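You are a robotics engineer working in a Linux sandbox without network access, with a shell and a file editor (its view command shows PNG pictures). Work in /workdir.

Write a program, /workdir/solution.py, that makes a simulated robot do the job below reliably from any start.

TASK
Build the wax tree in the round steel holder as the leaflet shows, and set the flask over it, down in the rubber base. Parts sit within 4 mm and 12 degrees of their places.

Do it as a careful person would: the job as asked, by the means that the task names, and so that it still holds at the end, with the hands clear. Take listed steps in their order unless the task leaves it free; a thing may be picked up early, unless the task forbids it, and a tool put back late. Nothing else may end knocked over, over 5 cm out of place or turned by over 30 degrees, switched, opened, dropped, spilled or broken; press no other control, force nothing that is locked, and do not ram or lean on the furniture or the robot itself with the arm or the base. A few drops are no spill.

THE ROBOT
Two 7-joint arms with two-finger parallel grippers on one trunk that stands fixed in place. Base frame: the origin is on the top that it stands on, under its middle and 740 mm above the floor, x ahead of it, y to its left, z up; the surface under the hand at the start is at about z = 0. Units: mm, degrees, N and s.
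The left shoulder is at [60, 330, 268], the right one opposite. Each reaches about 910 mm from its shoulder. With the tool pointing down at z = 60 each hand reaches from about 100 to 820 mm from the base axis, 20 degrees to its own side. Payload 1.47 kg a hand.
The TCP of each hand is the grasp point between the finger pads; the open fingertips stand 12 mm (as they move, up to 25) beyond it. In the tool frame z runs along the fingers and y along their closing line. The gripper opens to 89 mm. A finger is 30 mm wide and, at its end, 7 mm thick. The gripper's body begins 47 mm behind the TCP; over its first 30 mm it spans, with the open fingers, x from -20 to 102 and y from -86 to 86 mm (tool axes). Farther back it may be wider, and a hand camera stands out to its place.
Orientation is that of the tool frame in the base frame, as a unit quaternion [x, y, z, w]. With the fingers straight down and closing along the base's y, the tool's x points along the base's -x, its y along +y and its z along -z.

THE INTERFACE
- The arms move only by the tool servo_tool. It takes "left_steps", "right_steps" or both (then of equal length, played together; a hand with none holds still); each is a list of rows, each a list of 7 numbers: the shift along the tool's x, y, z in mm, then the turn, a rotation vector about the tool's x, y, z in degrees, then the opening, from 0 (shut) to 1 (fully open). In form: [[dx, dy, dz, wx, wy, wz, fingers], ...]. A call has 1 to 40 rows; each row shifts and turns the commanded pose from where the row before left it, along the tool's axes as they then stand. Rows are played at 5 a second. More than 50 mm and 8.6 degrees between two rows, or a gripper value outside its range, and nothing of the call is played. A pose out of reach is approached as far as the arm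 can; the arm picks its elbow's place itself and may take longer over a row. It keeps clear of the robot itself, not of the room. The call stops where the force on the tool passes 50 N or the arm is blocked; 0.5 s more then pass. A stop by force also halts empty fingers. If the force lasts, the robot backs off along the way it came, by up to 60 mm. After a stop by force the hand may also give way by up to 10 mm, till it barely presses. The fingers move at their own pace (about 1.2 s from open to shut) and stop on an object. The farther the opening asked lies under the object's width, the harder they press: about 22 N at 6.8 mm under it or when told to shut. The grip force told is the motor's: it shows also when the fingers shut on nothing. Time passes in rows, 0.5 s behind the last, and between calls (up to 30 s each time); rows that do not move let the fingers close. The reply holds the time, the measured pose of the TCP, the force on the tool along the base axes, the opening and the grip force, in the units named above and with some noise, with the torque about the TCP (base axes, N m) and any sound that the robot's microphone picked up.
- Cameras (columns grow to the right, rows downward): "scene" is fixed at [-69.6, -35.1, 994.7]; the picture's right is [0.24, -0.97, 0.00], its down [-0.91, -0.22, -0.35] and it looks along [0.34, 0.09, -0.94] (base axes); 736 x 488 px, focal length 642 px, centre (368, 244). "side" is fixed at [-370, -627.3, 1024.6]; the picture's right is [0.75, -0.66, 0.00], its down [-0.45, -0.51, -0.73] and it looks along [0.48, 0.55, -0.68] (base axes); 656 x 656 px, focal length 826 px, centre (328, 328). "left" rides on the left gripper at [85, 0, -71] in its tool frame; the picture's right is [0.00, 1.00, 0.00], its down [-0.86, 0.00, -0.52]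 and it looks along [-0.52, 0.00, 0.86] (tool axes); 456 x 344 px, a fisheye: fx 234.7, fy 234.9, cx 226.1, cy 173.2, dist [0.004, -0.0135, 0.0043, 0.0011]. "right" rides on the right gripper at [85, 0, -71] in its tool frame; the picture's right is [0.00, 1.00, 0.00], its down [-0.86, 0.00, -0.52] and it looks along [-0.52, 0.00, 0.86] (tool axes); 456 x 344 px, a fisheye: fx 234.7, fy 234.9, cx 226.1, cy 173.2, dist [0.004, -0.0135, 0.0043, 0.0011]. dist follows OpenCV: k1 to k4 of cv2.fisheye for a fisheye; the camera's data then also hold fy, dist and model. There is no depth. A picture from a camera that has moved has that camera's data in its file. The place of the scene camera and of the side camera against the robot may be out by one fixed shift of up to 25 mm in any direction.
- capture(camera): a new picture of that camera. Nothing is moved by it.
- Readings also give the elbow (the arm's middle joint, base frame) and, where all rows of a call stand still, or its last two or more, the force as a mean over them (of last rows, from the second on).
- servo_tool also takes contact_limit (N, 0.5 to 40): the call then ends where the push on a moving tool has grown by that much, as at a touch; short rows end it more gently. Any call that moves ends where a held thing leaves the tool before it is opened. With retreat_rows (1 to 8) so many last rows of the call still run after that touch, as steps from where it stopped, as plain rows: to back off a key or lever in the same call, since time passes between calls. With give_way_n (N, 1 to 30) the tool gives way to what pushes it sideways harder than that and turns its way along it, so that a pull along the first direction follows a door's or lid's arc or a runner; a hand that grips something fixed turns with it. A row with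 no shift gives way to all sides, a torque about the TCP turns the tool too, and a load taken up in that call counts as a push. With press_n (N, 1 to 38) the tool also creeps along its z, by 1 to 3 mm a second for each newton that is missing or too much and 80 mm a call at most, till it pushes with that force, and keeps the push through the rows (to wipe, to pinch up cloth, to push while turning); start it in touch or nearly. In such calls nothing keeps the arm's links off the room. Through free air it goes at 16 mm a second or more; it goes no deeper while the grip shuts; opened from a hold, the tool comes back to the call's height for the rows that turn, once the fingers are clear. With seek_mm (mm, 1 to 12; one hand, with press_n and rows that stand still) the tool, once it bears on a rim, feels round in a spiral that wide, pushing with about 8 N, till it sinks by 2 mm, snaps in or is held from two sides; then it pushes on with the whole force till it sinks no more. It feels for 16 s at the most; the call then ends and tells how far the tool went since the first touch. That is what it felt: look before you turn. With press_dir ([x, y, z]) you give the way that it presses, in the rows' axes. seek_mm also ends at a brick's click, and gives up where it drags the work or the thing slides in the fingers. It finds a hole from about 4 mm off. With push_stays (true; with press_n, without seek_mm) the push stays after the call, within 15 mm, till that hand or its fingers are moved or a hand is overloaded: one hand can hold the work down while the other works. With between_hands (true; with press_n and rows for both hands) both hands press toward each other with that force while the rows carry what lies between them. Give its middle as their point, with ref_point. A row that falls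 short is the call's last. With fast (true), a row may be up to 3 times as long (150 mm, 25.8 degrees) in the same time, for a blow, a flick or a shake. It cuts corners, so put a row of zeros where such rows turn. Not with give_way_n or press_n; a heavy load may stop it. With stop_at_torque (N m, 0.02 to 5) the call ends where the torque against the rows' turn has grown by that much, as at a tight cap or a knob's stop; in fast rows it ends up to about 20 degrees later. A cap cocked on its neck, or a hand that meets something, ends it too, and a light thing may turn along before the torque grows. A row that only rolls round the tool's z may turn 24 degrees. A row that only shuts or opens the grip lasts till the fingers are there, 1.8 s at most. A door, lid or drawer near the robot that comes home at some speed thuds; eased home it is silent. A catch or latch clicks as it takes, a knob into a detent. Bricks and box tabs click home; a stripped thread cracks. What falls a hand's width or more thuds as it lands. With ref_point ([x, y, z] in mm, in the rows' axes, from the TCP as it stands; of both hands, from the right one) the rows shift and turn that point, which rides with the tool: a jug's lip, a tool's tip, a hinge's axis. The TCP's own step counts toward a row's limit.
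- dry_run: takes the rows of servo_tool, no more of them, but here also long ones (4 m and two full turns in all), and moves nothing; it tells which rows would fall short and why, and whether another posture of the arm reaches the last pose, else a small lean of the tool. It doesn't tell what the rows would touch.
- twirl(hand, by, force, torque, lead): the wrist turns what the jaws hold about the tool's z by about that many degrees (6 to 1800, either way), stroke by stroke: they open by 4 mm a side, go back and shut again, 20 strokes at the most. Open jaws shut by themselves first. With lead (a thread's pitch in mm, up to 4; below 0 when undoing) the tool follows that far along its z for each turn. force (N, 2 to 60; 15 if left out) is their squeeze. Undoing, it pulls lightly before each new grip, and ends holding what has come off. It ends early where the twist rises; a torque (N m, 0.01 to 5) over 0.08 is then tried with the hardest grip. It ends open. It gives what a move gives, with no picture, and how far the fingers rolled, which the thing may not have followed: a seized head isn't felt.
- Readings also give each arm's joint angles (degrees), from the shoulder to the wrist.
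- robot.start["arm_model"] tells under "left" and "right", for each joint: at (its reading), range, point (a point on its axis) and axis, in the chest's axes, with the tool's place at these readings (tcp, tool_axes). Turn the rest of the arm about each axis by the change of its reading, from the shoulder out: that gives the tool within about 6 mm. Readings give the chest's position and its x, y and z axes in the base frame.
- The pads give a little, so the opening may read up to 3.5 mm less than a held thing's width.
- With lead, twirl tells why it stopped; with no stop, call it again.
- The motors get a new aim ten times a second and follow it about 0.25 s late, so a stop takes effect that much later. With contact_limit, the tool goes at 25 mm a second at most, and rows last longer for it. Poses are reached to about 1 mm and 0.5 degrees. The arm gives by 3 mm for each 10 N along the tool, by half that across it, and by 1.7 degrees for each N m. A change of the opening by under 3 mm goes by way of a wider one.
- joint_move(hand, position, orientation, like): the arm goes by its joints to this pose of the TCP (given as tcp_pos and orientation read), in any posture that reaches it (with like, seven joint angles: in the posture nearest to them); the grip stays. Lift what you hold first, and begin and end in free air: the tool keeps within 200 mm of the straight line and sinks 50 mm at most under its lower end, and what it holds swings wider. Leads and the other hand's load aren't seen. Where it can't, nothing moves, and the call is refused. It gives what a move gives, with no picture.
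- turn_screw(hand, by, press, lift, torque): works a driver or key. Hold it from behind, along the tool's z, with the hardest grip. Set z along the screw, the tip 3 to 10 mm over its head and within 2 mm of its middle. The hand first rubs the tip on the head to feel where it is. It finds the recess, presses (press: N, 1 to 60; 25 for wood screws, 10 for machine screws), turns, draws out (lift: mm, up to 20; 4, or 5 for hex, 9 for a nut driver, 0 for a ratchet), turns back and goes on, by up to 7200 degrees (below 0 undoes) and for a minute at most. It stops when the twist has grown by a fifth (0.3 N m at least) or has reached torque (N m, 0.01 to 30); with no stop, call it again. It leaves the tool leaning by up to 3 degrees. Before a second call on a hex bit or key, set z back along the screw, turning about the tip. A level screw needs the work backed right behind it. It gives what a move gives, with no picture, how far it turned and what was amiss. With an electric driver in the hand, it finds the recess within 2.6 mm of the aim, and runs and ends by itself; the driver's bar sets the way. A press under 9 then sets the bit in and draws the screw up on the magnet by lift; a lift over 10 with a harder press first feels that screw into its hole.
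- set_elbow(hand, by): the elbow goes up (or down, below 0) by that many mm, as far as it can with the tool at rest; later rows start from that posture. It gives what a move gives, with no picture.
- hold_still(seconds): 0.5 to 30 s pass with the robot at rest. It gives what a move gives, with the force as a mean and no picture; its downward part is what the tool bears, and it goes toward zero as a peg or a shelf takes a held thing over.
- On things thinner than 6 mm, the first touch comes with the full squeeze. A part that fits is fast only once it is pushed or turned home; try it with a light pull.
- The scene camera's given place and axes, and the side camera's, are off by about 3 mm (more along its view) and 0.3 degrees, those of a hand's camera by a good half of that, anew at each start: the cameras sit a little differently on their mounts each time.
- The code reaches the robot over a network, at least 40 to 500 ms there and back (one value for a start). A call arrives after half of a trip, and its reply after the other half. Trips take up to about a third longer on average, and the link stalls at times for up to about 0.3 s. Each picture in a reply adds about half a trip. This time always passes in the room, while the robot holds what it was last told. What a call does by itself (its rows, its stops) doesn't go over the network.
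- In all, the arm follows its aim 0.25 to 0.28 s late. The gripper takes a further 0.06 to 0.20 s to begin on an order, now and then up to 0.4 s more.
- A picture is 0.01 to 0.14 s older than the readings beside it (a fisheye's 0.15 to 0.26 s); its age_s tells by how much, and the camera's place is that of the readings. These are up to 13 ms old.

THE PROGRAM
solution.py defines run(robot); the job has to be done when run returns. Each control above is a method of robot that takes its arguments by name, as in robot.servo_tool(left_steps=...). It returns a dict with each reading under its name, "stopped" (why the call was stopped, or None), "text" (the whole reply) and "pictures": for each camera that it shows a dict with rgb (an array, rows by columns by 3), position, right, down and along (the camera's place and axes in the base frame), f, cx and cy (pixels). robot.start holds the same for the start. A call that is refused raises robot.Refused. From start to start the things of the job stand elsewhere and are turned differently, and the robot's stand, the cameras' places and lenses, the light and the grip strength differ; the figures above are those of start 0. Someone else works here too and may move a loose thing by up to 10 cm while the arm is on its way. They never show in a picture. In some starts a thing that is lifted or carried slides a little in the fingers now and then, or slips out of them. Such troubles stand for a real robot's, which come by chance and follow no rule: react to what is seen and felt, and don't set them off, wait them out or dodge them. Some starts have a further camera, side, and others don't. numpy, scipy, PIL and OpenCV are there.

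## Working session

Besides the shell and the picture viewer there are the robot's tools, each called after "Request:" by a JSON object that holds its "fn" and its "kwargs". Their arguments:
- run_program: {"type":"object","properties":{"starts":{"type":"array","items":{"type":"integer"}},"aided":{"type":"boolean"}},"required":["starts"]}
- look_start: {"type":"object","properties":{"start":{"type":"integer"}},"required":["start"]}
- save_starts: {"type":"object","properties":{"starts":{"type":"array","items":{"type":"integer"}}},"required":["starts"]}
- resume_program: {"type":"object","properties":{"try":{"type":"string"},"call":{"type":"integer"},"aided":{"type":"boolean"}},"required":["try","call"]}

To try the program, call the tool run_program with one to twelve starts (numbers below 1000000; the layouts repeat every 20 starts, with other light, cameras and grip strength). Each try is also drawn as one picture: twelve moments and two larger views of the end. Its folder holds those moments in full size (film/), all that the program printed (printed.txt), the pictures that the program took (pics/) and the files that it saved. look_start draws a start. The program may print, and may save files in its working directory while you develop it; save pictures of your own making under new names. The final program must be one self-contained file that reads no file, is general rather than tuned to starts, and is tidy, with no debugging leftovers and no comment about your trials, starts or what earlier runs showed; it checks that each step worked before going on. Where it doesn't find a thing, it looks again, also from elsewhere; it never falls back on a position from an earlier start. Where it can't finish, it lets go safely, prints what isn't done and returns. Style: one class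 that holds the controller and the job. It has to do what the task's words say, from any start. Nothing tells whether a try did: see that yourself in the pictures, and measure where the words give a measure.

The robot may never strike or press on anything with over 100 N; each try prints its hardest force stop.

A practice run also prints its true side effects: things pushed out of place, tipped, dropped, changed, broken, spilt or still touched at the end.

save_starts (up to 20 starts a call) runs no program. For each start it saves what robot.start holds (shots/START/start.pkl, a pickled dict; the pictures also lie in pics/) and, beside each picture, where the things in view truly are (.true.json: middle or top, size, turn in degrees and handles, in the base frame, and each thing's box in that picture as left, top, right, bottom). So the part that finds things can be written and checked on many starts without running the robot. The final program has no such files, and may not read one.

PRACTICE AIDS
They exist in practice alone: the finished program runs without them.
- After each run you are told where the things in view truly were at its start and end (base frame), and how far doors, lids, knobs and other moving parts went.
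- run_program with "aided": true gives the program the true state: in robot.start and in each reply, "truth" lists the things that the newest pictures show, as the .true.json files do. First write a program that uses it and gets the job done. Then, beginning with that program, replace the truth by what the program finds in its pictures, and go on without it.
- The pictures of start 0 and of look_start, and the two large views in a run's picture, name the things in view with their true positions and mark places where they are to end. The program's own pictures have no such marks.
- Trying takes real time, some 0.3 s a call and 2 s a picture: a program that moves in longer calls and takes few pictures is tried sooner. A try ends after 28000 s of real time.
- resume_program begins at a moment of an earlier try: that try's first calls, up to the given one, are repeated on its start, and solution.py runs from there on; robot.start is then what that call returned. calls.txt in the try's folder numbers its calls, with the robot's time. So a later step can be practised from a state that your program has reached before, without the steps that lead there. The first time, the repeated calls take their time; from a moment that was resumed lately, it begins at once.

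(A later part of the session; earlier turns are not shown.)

```bash
cd /workdir; wc -l src/*; cat mk.py; cat src/1_geometry.py src/2_shapes.py src/2b_holds.py
```

```text
   201 src/1_geometry.py
   151 src/2_shapes.py
   106 src/2b_holds.py
   349 src/3_vision.py
   256 src/4_motion.py
   217 src/5_stock.py
   275 src/6_look.py
   176 src/7_plan.py
   251 src/8_handle.py
   169 src/9_job.py
  2151 total
import sys,glob,base64,os
a=sys.argv[1:]
s=''.join(open(f).read() for f in sorted(glob.glob('/workdir/src/*.py')))
if a[:1]!=['final']:
    s+=open('/workdir/dev_head.py').read()
    for x in a:
        if x.endswith('.pkl'): s+='STATE=(%d,%r)\n'%(int(x[-8:-4]),base64.b64encode(open(x,'rb').read()))
        elif x.isdigit(): s+='UNTIL=%s\n'%x
        elif x.endswith('.py'): s+=open(x).read()
open('/workdir/solution.py','w').write(s);compile(s,'solution.py','exec');print(len(s.split('\n')),'lines')
"""Builds the wax tree in the steel holder and sets the flask over it.

Lengths are in mm, angles in degrees, poses are 4 x 4 matrices in the base frame.
"""
import contextlib
import itertools
from types import SimpleNamespace

import cv2
import numpy as np
from scipy.ndimage import gaussian_filter1d
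from scipy.sparse.csgraph import dijkstra
from scipy.spatial import cKDTree
from scipy.spatial.transform import Rotation

# ---------------------------------------------------------------- geometry

X, Y, Z = np.eye(3)
DOWN = np.diag([-1.0, 1, -1])
norm, inv = np.linalg.norm, np.linalg.inv


def axis_turn(i, j, degrees):
    a = np.radians(degrees)
    R = np.zeros(np.shape(a) + (3, 3))
    R[..., 3 - i - j, 3 - i - j] = 1
    R[..., i, i] = R[..., j, j] = np.cos(a)
    R[..., j, i], R[..., i, j] = np.sin(a), -np.sin(a)
    return R


def rx(degrees):
    return axis_turn(1, 2, degrees)


def ry(degrees):
    return axis_turn(2, 0, degrees)


def rz(degrees):
    return axis_turn(0, 1, degrees)


def turn(vector):
    return Rotation.from_rotvec(vector, degrees=True).as_matrix()


def turn_vector(R):
    return Rotation.from_matrix(R).as_rotvec(degrees=True)


def pose(R=np.eye(3), p=(0, 0, 0)):
    T = np.zeros(np.shape(R)[:-2] + (4, 4))
    T[..., :3, :3], T[..., :3, 3], T[..., 3, 3] = R, p, 1
    return T


def shifted(T, by):
    return pose(T[:3, :3], T[:3, 3] + by)


def apply(T, points):
    return np.asarray(points, float) @ T[:3, :3].T + T[:3, 3]


def wrap(degrees, period=360):
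    return (degrees + period / 2) % period - period / 2


def heading(vector):
    return np.degrees(np.arctan2(vector[1], vector[0]))


def angle(a, b):
    return np.degrees(np.arccos(np.clip(a @ b / norm(a) / norm(b), -1, 1)))


def alike(A, B, shift, spin):
    return norm(A[:3, 3] - B[:3, 3]) < shift and norm(turn_vector(A[:3, :3].T @ B[:3, :3])) < spin


def tool_axes(yaw, tilt=0):
    """Fingers down, the camera looking towards yaw; a tilt swings the fingers that way."""
    return rz(yaw) @ ry(-tilt) @ DOWN


# ---------------------------------------------------------------- the arms

HANDS = ("left", "right")
OTHER = {"left": "right", "right": "left"}
MIRROR = {"left": np.diag([1.0, -1, 1]), "right": np.eye(3)}
SHOULDER, UPPER_ARM = np.array([60, -330, 268.0]), np.array([52.5, 0, 293])
FOREARM, WRIST = np.array([-77.5, 0, 342.5]), np.array([-76, 0, 246.8])
FLANGE = np.diag([-1.0, -1, 1])
LOW = np.array([-175, -116, -175, -3, -175, -95, -175])
HIGH = np.array([175, 118, 175, 181, 175, 178, 175])
EASY, EASY_SPAN = np.array([0, 0, 0, 100, 0, 55, 0]), np.array([110, 85, 110, 68, 130, 95, 155])
# The camera of a parked arm sees what the other arm holds up: along the closing line,
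# the same before another background, and across that line.
PARKED = np.array([0.0, -12, 2, 100, 33, 100, -15])
SHOWN = np.array([[36.0, -4, 4, 95, 15, 62, 55], [35, -1, 3, 93, 16, 61, 53], [36, -4, 4, 95, 15, 62, 145]])
# The feet of the camera mast and of the arms, and the mast's overhanging plate.
MAST_PLATE = np.array([[(-110, -28, 98), (74, 28, 122)]])
FOOTPRINTS = [(0, 0, 60), (60, 330, 70), (60, -330, 70)]
# Balls that cover the right arm: link, centre in the link's frame, radius. Link 0 is its foot, link 6 the hand.
BALLS = np.array([
    (0, 16, 0, -208, 63), (0, 16, 0, -160, 63), (0, 16, 0, -112, 63), (0, 0, 0, -60, 52),
    (0, 0, 0, 0, 54), (1, 0, 95, 0, 48), (1, 0, 95, 55, 48), (1, 0, 80, 110, 48),
    (1, 0, 0, 130, 48), (1, 0, 0, 180, 48), (2, 26, 0, 240, 48), (2, 52, 0, 293, 48),
    (3, 0, -90, 0, 46), (3, -77, -90, 0, 46), (3, -77, -50, 77, 45), (3, -77, 0, 127, 45),
    (4, 0, 0, -165, 44), (4, 0, -30, -120, 40), (4, 0, -65, -70, 34), (4, 0, -75, 0, 36),
    (5, 0, 0, 0, 45), (5, -5, 45, 0, 42), (5, -76, 15, -15, 46), (5, -76, 0, 35, 44),
    (5, -76, 0, 80, 42), (6, -10, 0, -115, 52), (6, 0, 35, -65, 38), (6, 0, -35, -65, 38),
    (6, 0, 0, 3, 36), (6, 50, 0, -105, 18), (6, 88, 0, -76, 22)], float)
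LINK, RADIUS = BALLS[:, 0].astype(int), BALLS[:, 4]
FINGERS = (LINK == 6) & (BALLS[:, 3] > 0)
# The shoulder and the upper arm bulge beyond their balls, and keep farther from a wall.
WALL_RADIUS = RADIUS + np.select([(LINK == 1) & (BALLS[:, 2] > 0), LINK < 3], [55, 27], 0)


def forward(hand, q):
    """The tool poses and the centres of the covering balls for rows of joint angles."""
    q = np.atleast_2d(q)
    R, frames = np.eye(3), []
    for k, about in enumerate((rz, ry, rz, ry, rz, ry, rz)):
        R = R @ about(q[:, k])
        frames.append(R)
    frames[0], frames[6] = rz(np.zeros(len(q))), R @ FLANGE
    shoulder = np.tile(SHOULDER, (len(q), 1))
    elbow = shoulder + frames[2] @ UPPER_ARM
    wrist = elbow + frames[3] @ FOREARM
    tcp = wrist + frames[5] @ WRIST
    origins = np.array([shoulder, shoulder, shoulder, elbow, wrist, wrist, tcp])
    centres = np.einsum("bnij,bj->nbi", np.array(frames)[LINK], BALLS[:, 1:4])
    M = MIRROR[hand]
    return pose(M @ frames[6] @ M, tcp @ M), (centres + origins[LINK].swapaxes(0, 1)) @ M


def inverse(hand, T, spare=4):
    """All postures for a tool pose, in steps of the last joint, that keep off the joint limits."""
    M = MIRROR[hand]
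    q7 = np.arange(-171.0, 172, 1.5)
    R6 = M @ T[:3, :3] @ M @ FLANGE @ rz(-q7)
    reach = M @ T[:3, 3] - R6 @ WRIST - SHOULDER
    a, b = norm(UPPER_ARM), norm(FOREARM)
    bend = ((reach ** 2).sum(1) - a * a - b * b) / (2 * a * b)
    ok = abs(bend) < 0.985
    q7, R6, reach = q7[ok], R6[ok], reach[ok]
    q4 = np.degrees(np.arccos(bend[ok])) + angle(UPPER_ARM, FOREARM)
    w4, w6 = ry(-q4) @ UPPER_ARM + FOREARM, np.einsum("nji,nj->ni", R6, reach)
    with np.errstate(invalid="ignore"):
        spread = np.arccos(w4[:, 2] / np.hypot(w6[:, 0], w6[:, 2]))
    found = []
    for wrist_side, shoulder_side in itertools.product((1, -1), repeat=2):
        q6 = wrap(np.degrees(wrist_side * spread - np.arctan2(w6[:, 0], w6[:, 2])))
        q5 = wrap(heading(w4.T) - heading(np.einsum("nij,nj->in", ry(q6), w6)))
        R3 = R6 @ ry(-q6) @ rz(-q5) @ ry(-q4)
        q1 = heading(shoulder_side * R3[:, :2, 2].T)
        q2 = shoulder_side * np.degrees(np.arccos(np.clip(R3[:, 2, 2], -1, 1)))
        q3 = heading(shoulder_side * (R3[:, 2, :2] * [-1, 1]).T)
        found.append(np.stack([q1, q2, q3, q4, q5, q6, q7], 1))
    q = np.concatenate(found)
    return q[((q > LOW + spare) & (q < HIGH - spare)).all(1)]


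def finger_reach(opening):
    """How far the fingertips stand beyond the TCP."""
    return np.interp(opening, [0, 8, 22, 44.6, 66.6, 89], [24.8, 25.4, 25.3, 23.6, 19.7, 12.2])


def hand_boxes(opening):
    """Boxes (lowest and highest corner, tool frame) that cover the hand; the first four are fingers."""
    h, t = opening / 2, finger_reach(opening)
    side = np.array([[(-15, h, t - 40), (15, h + 7, t)],
                     [(-8.5, h + 7, t - 40), (8.5, h + 13.5, t - 9.5)],
                     [(-14, h + 1, -50), (14, h + 20, t - 40)],
                     [(-9, h + 13, -88), (9, 56 + 0.7 * h, t - 55)]])
    mirrored = np.sort(side * [1, -1, 1], axis=1)
    body = np.array([[(-24, -52, -85), (29, 52, -46)], [(-38, -52, -165), (38, 52, -85)],
                     [(-57, -19, -145), (-30, 19, -82)], [(29, -7, -130), (78, 7, -80)],
                     [(70, -13, -95), (107, 13, -58)]])
    return np.concatenate([side[:2], mirrored[:2], side[2:], mirrored[2:], body])


def corners(boxes):
    picks = np.array(list(itertools.product((0, 1), repeat=3)))
    return np.asarray(boxes, float)[..., picks, [0, 1, 2]]


def bounds(points):
    return np.array([[points.min(0), points.max(0)]])


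def box_gaps(boxes, points):
    """For each box the distance to the nearest point, below 0 where one lies inside."""
    if not len(points):
        return np.full(len(boxes), 99.0)
    d = np.maximum(boxes[:, None, 0] - points, points - boxes[:, None, 1])
    return (norm(np.maximum(d, 0), axis=2) + np.minimum(d.max(2), 0)).min(1)


# ---------------------------------------------------------------- the things

def circle(r, z, x=0.0, n=24):
    a = np.linspace(0, 2 * np.pi, n, endpoint=False)
    return np.stack([x + r * np.cos(a), r * np.sin(a), np.full(n, z)], 1)


def lathe(profile, x=0.0, n=20):
    return np.concatenate([circle(r, z, x, n) for r, z in profile])


def turned_skin(profile, step, x=0.0):
    """Points on the surface that a profile of (radius, height) sweeps out."""
    rings = []
    for a, b in zip(profile, profile[1:]):
        for r, z in np.linspace(a, b, int(norm(np.subtract(a, b)) / step) + 2):
            rings.append(circle(r, z, x, int(2 * np.pi * r / step) + 1))
    return np.concatenate(rings)


def box_skin(low, high, step):
    """Points on the top and the sides of a box."""
    axes = [np.linspace(a, b, int((b - a) / step) + 2) for a, b in zip(low, high)]
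    P = np.stack(np.meshgrid(*axes), -1).reshape(-1, 3)
    return P[(P[:, :2] == low[:2]).any(1) | (P == high).any(1)]


def shape(colour, hulls, skin, middle, period=0, rims=()):
    """A model: convex pieces, surface points, the height of its middle, its turn symmetry."""
    ends = np.cumsum([0] + [len(piece) for piece in (*hulls, *rims)])
    pieces = [np.arange(a, b) for a, b in zip(ends, ends[1:])]
    points = np.concatenate([*hulls, *rims])
    boxes = np.concatenate([bounds(np.concatenate(part)) for part in (hulls[:-1], hulls[-1:]) if part])
    return SimpleNamespace(
        colour=colour, points=points, boxes=boxes + [[-1], [1]], hulls=pieces[:len(hulls)], rims=pieces[len(hulls):],
        skin=np.concatenate(skin), middle=middle * Z, period=period,
        size=norm(points - middle * Z, axis=1).max(), height=points[:, 2].max())


def trunk_shape(length):
    pin = [(2.7, 0), (3.5, 0.8), (3.5, length - 0.8), (2.7, length)]
    body = [(5.95, 7.8), (5.95, length - 7.8)]
    skin = turned_skin(pin[:2] + body + pin[2:] + [(0, length)], 2.5)
    return shape("red", [lathe(pin), lathe(body)], [skin], length / 2)


def runner_shape():
    hub, socket = [(7.5, 0), (7.5, 18)], [(5.15, 0), (5.15, 10.6)]
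    arm = lathe([(2.85, 5), (2.85, 26)], n=8)[:, ::-1] + 2.45 * Z
    hulls, skin = [lathe(hub)], [turned_skin(hub + [(4, 18)], 3)]
    for R in rz(72 * np.arange(5)):
        hulls += [lathe(socket, SOCKET_CIRCLE) @ R.T, arm @ R.T]
        skin += [turned_skin(socket + [(3, 10.6)], 3, SOCKET_CIRCLE) @ R.T,
                 box_skin((9, -2, 2.5), (23, 2, 5.3), 4) @ R.T]
    return shape("red", hulls, skin, 6, period=72)


def ring_cut(kind, a):
    """A ring's outer radius and half width at an angle from its top."""
    return [np.interp(abs(a), [0, 15, 30, 45, 60, 90, 180], row) for row in RINGS[kind][2:]]


def ring_shape(kind, colour):
    """A ring in the plane y = 0, on a stem."""
    (centre, inner, _, _), cuts = RINGS[kind], []
    for a in np.linspace(-180, 180, 25):
        r, w = ring_cut(kind, a)
        cut = [(0, s * y, z) for s in (1, -1)
               for y, z in ((w - 0.4, inner), (w, (inner + r) / 2), (w - 1.2, r))]
        cuts.append(cut @ ry(a).T + centre * Z)
    stem = [(1.3, 0), (2, 0.7), (2, centre - inner - 0.5)]
    hulls = [np.concatenate(cuts[k:k + 2]) for k in range(24)] + [lathe(stem, n=10)]
    return shape(colour, hulls, cuts + [turned_skin(stem, 2.5)], centre, period=180)


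def heart_shape():
    pin, collar = [(2.7, 0), (3.4, 0.7), (3.4, 8)], [(4.9, 7.8), (4.9, 9.3), (3.4, 15)]
    hulls = [lathe(pin), lathe(collar)]
    for side in (1, -1):
        lobe = np.vstack([circle(5.93, 0, 5.9 * side, 16)[:, [0, 2, 1]] + 30.1 * Z,
                          [(2.5, 0, 16), (-2.5, 0, 16)]])
        hulls.append(np.vstack([lobe + 2.9 * Y, lobe - 2.9 * Y]))
    skin = hulls[2:] + [turned_skin(pin + collar, 2.5), box_skin((-6, -2.9, 22), (6, 2.9, 33), 3)]
    return shape("purple", hulls, skin, 22, period=180)


def rack_shape(x, y):
    box = (-x, -y, 0), (x, y, 14.2)
    return shape("wood", [corners(box)], [box_skin(*box, 3.5)], 14, period=180)


def holder_shape():
    lug = (-11, -83.6, 0), (11, 83.6, 4.6)
    skin = [turned_skin([(63.8, 0), (63.8, 10.1), (58.5, 10.1), (57, 4), (0, 4)], 3),
            box_skin(*lug, 3.5)]
    skin += [turned_skin([(4.5, 7), (0, 7)], 3) + 74 * side * Y for side in (1, -1)]
    return shape("steel", [lathe([(63.8, 0), (63.8, 10.1)], n=72), corners(lug)], skin, 7, 180)


def base_shape():
    profile = [(55.9, 0), (55.9, 19), (51, 19), (51, 5), (8, 5), (8, 16), (4, 16)]
    return shape("black", [lathe(profile[:2], n=72)], [turned_skin(profile, 4)], 10)


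def flask_shape():
    wall = [(50, 0), (50, 130)]
    skin = [turned_skin(wall, 5), circle(48, 130, n=60)]
    return shape("grey", [lathe(wall, n=72)], skin, 65, rims=[circle(49, 130, n=72)])


SOCKET_CIRCLE = 29.0
# The rings: height of the centre, inner radius, and outer radii and half widths from top to stem.
RINGS = {"signet": (27, 9.55, [13.3, 13.9, 14.2, 13.5, 12.3, 11.6, 11.25], [5.25, 5.1, 4.8, 4.1, 3.3, 2.5, 2.4]),
         "band": (26.5, 9, [11.6] * 7, [4.4] * 7)}
SHAPES = {
    "holder": holder_shape(), "base": base_shape(), "flask": flask_shape(),
    "rack": rack_shape(39.2, 101), "block": rack_shape(24.5, 61),
    "short trunk": trunk_shape(27), "long trunk": trunk_shape(45),
    "runner": runner_shape(), "heart": heart_shape(),
    "signet": ring_shape("signet", "olive"), "band": ring_shape("band", "blue")}
COUNTS = {kind: 1 for kind in SHAPES} | {"signet": 5, "band": 5, "runner": 2}
ROUND = {"holder": (63.8, 10), "base": (55.9, 19), "flask": (49, 130)}
# What the flask hides, and a runner of what lies under it.
SCREENS = {"flask": np.array([[(-47, -47, 0), (47, 47, 130)]]), "runner": np.array([[(-27, -27, 0), (27, 27, 10)]])}
# The lean of each part's axis when it lies on its side.
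LYING = {"signet": 85, "band": 90, "heart": 95, "short trunk": 90, "long trunk": 90}
# How far a fit may shift and turn a thing: at rest, in any attitude, on its pin, rocking on its pin.
FLAT, FREE = [4, 4, 0.01, 0.01, 0.01, 10], [3, 3, 3, 10, 10, 10]
SEATED, ROCKING = [1, 1, 0.01, 0.01, 0.01, 6], [1, 1, 0.3, 6, 6, 6]
# The same between the pads, which close along y: held by flat or tapered faces, round the axis, by its edges.
BY_FACES, BY_TAPER = [2, 0.15, 2, 0.3, 2, 0.3], [2, 0.5, 2, 3, 4, 1]
BY_SHAFT, BY_EDGES = [2, 0.15, 2, 0.3, 2, 8], [2, 0.5, 2, 3, 6, 3]
# Where the small wooden block is screwed down, from the holder.
BLOCK_PLACE = np.array([55.2, 164.8, 0])
# The mouths of the rack's holes, and the height at which a ring stands in one.
RACK_HOLES, IN_RACK = np.array([(x, y, 14.2) for x in (-20, 20) for y in range(-80, 81, 40)]), 6.3


def new_thing(kind, T, fixed=False):
    return SimpleNamespace(kind=kind, T=T, fixed=fixed, score=0, leans=False, vague=False, examined=False,
                           views=[], hold=None)


def middle_of(thing):
    return apply(thing.T, SHAPES[thing.kind].middle)


def skin_of(thing):
    return apply(thing.T, SHAPES[thing.kind].skin)



# ---------------------------------------------------------------- grips and seats

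# How exactly a hold controls its part: to move it aside, to set it in a firm hole, in a loose socket.
ROUGH, FAIR, EXACT = range(3)


def hold(frame, tilt, width, below, gap, slack, grade, cost=0):
    """A way to grip a part. The frame lies at the point to be gripped, z up, y along the closing line.

    The fingers reach `below` under that point; tilted, they do so with one corner. The result's
    grip is the part's pose in the tool frame.
    """
    R, a = tool_axes(0, tilt), np.radians(abs(tilt))
    inset = below / (np.sin(a) + np.cos(a))
    contact = np.array([np.sign(tilt) * (15 - inset), 0, finger_reach(width) - inset])
    return SimpleNamespace(grip=inv(frame @ pose(R, -R @ contact)), contact=contact, width=width,
                           opening=width + 2 * gap, slack=slack, grade=grade, cost=cost)


def upright_holds(tips, width, gap, yaw_step=180, slack=BY_SHAFT):
    return [hold(pose(rz(yaw), (tips + 6) * Z), tilt, width, 6, gap, slack, EXACT, 2 * abs(tilt))
            for yaw in range(0, 360, yaw_step) for tilt in (0, 22, -22, 38, -38)]


def lying_frames(height):
    for up, along in itertools.product((Y, -Y), (Z, -Z)):
        yield pose(np.array([along, np.cross(up, along), up]).T, height * Z)


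def lying_holds(height, width, below):
    return [hold(frame, tilt, width, below, 3, BY_EDGES, FAIR, 30 + abs(abs(tilt) - 45))
            for frame in lying_frames(height) for tilt in (0, 25, -25, 35, -35, 45, -45, 55, -55, 62, -62)]


def ring_holds(kind):
    """Holds for a lying ring: across it, askew across it, by its stem, or by its wall."""
    centre, inner, _, _ = RINGS[kind]
    holds = lying_holds(centre + 0.2, 23.2, 3.4)
    for frame, way, tilt in itertools.product(lying_frames(centre), (25, -25), (0, 40, -40)):
        holds.append(hold(frame @ pose(rz(way)), tilt, 23.5, 3.2, 3, BY_EDGES, ROUGH, 60))
    for frame, tilt in itertools.product(lying_frames(7), (32, -32, 45, -45, 58, -58)):
        holds.append(hold(frame, tilt, 4, 1.4, 3, BY_EDGES, ROUGH, 130))
    for a, up, along in itertools.product((0, 45, -45, 90, -90, 130, -130), (Y, -Y), (X, -X)):
        outer, half_width = ring_cut(kind, a)
        point = (inner - 0.9 + outer) / 2 * Z + (half_width - 2) * up
        frame = pose(ry(a), centre * Z) @ pose(np.array([along, np.cross(up, along), up]).T, point)
        holds += [hold(frame, tilt, outer - inner + 0.9, 2, 2.6, BY_EDGES, ROUGH, 110 + 2 * abs(abs(tilt) - 45))
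                  for tilt in (33, -33, 45, -45, 58, -58)]
    skin = SHAPES[kind].skin
    return [grasp for grasp in holds if box_gaps(hand_boxes(grasp.opening), apply(grasp.grip, skin)).min() > 0.8]


# Seen from the side, a held part appears this much farther from the hand's own camera than it is.
GAUGE_OFFSET = np.array([0.3, 0, -0.45])
# The opening of an empty hand that hovers over its work: wide enough to look between the fingers.
LOOKING = 50
# After so many setbacks a part is put down and gripped anew; after so many seconds the job is given up.
HOPELESS, PATIENCE = 4, 5000
# How far the flask is lifted to clear the tree.
OVER_TREE = 140
# Where both hands work most easily, and how far a part is drawn that lies too close to something.
MAT_MIDDLE, DRAG = np.array([330, 30, 0]), 40
HOLDS = {
    "base": upright_holds(7, 16, 5, 30),
    "short trunk": upright_holds(10, 11.9, 4, 30) + lying_holds(14, 11.9, 4.5),
    "long trunk": upright_holds(32, 11.9, 3, 18) + lying_holds(34, 11.9, 4.5),
    "runner": upright_holds(8.5, 14.5, 2.75, 18),
    "heart": upright_holds(27.4, 5.8, 3, slack=BY_FACES) + lying_holds(30, 23.6, 2.6),
    "signet": upright_holds(31, 10.5, 2.5, slack=BY_TAPER) + ring_holds("signet"),
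    "band": upright_holds(24, 8.8, 3, slack=BY_FACES) + ring_holds("band"),
    "flask": [hold(pose(rz(yaw)) @ pose(p=(0, 47.8 * side, 106)), 0, 4.4, 6, 4, BY_EDGES, EXACT)
              for yaw in range(0, 360, 18) for side in (1, -1)]}


def new_seat(name, kind, on, height, depth, yaw=None, radius=0):
    """A part's place on another: its height there, how deep it goes in, its turn, its distance from the axis."""
    return SimpleNamespace(name=name, kind=kind, on=on, height=height, depth=depth, yaw=yaw, radius=radius)


def ring_seats(kind, runner):
    """The sockets in an order that keeps the loose runner in balance."""
    return [new_seat(f"{kind} {k + 1}", kind, runner, 2.6, 8, yaw, SOCKET_CIRCLE)
            for k, yaw in enumerate((36, 180, -36, 108, -108))]


SEATS = [new_seat("rubber base", "base", "holder", 4, 6),
         new_seat("short trunk", "short trunk", "rubber base", 9.3, 7),
         new_seat("lower runner", "runner", "short trunk", 19.2, 7.8, 180),
         *ring_seats("signet", "lower runner"),
         new_seat("long trunk", "long trunk", "lower runner", 10.2, 7.8),
         new_seat("upper runner", "runner", "long trunk", 37.2, 7.8, 180),
         *ring_seats("band", "upper runner"),
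         new_seat("heart", "heart", "upper runner", 10.2, 7.8, 90),
         new_seat("flask", "flask", "rubber base", 5, 14)]
# After each stage the tree is checked, since the next one closes it in.
STAGES = SEATS[:8], SEATS[8:-1], SEATS[-1:]
# Where a part's foot is tried, from the aimed place, when it lands on the rim of its hole.
PROBES = [0 * X, *(1.3 * rz(a) @ X for a in (0, 180, 120, 300, 60, 240))]


def new_goal(T, cost, grade=ROUGH, depth=0, seat=None, rise=55):
    """A pose for a part: on the mat, in a hole of some depth, or in its seat."""
    outward = rz(seat.yaw) @ X if seat and seat.radius else 0 * X
    return SimpleNamespace(T=T, cost=cost, grade=grade, depth=depth, seat=seat, rise=rise, outward=outward)
```

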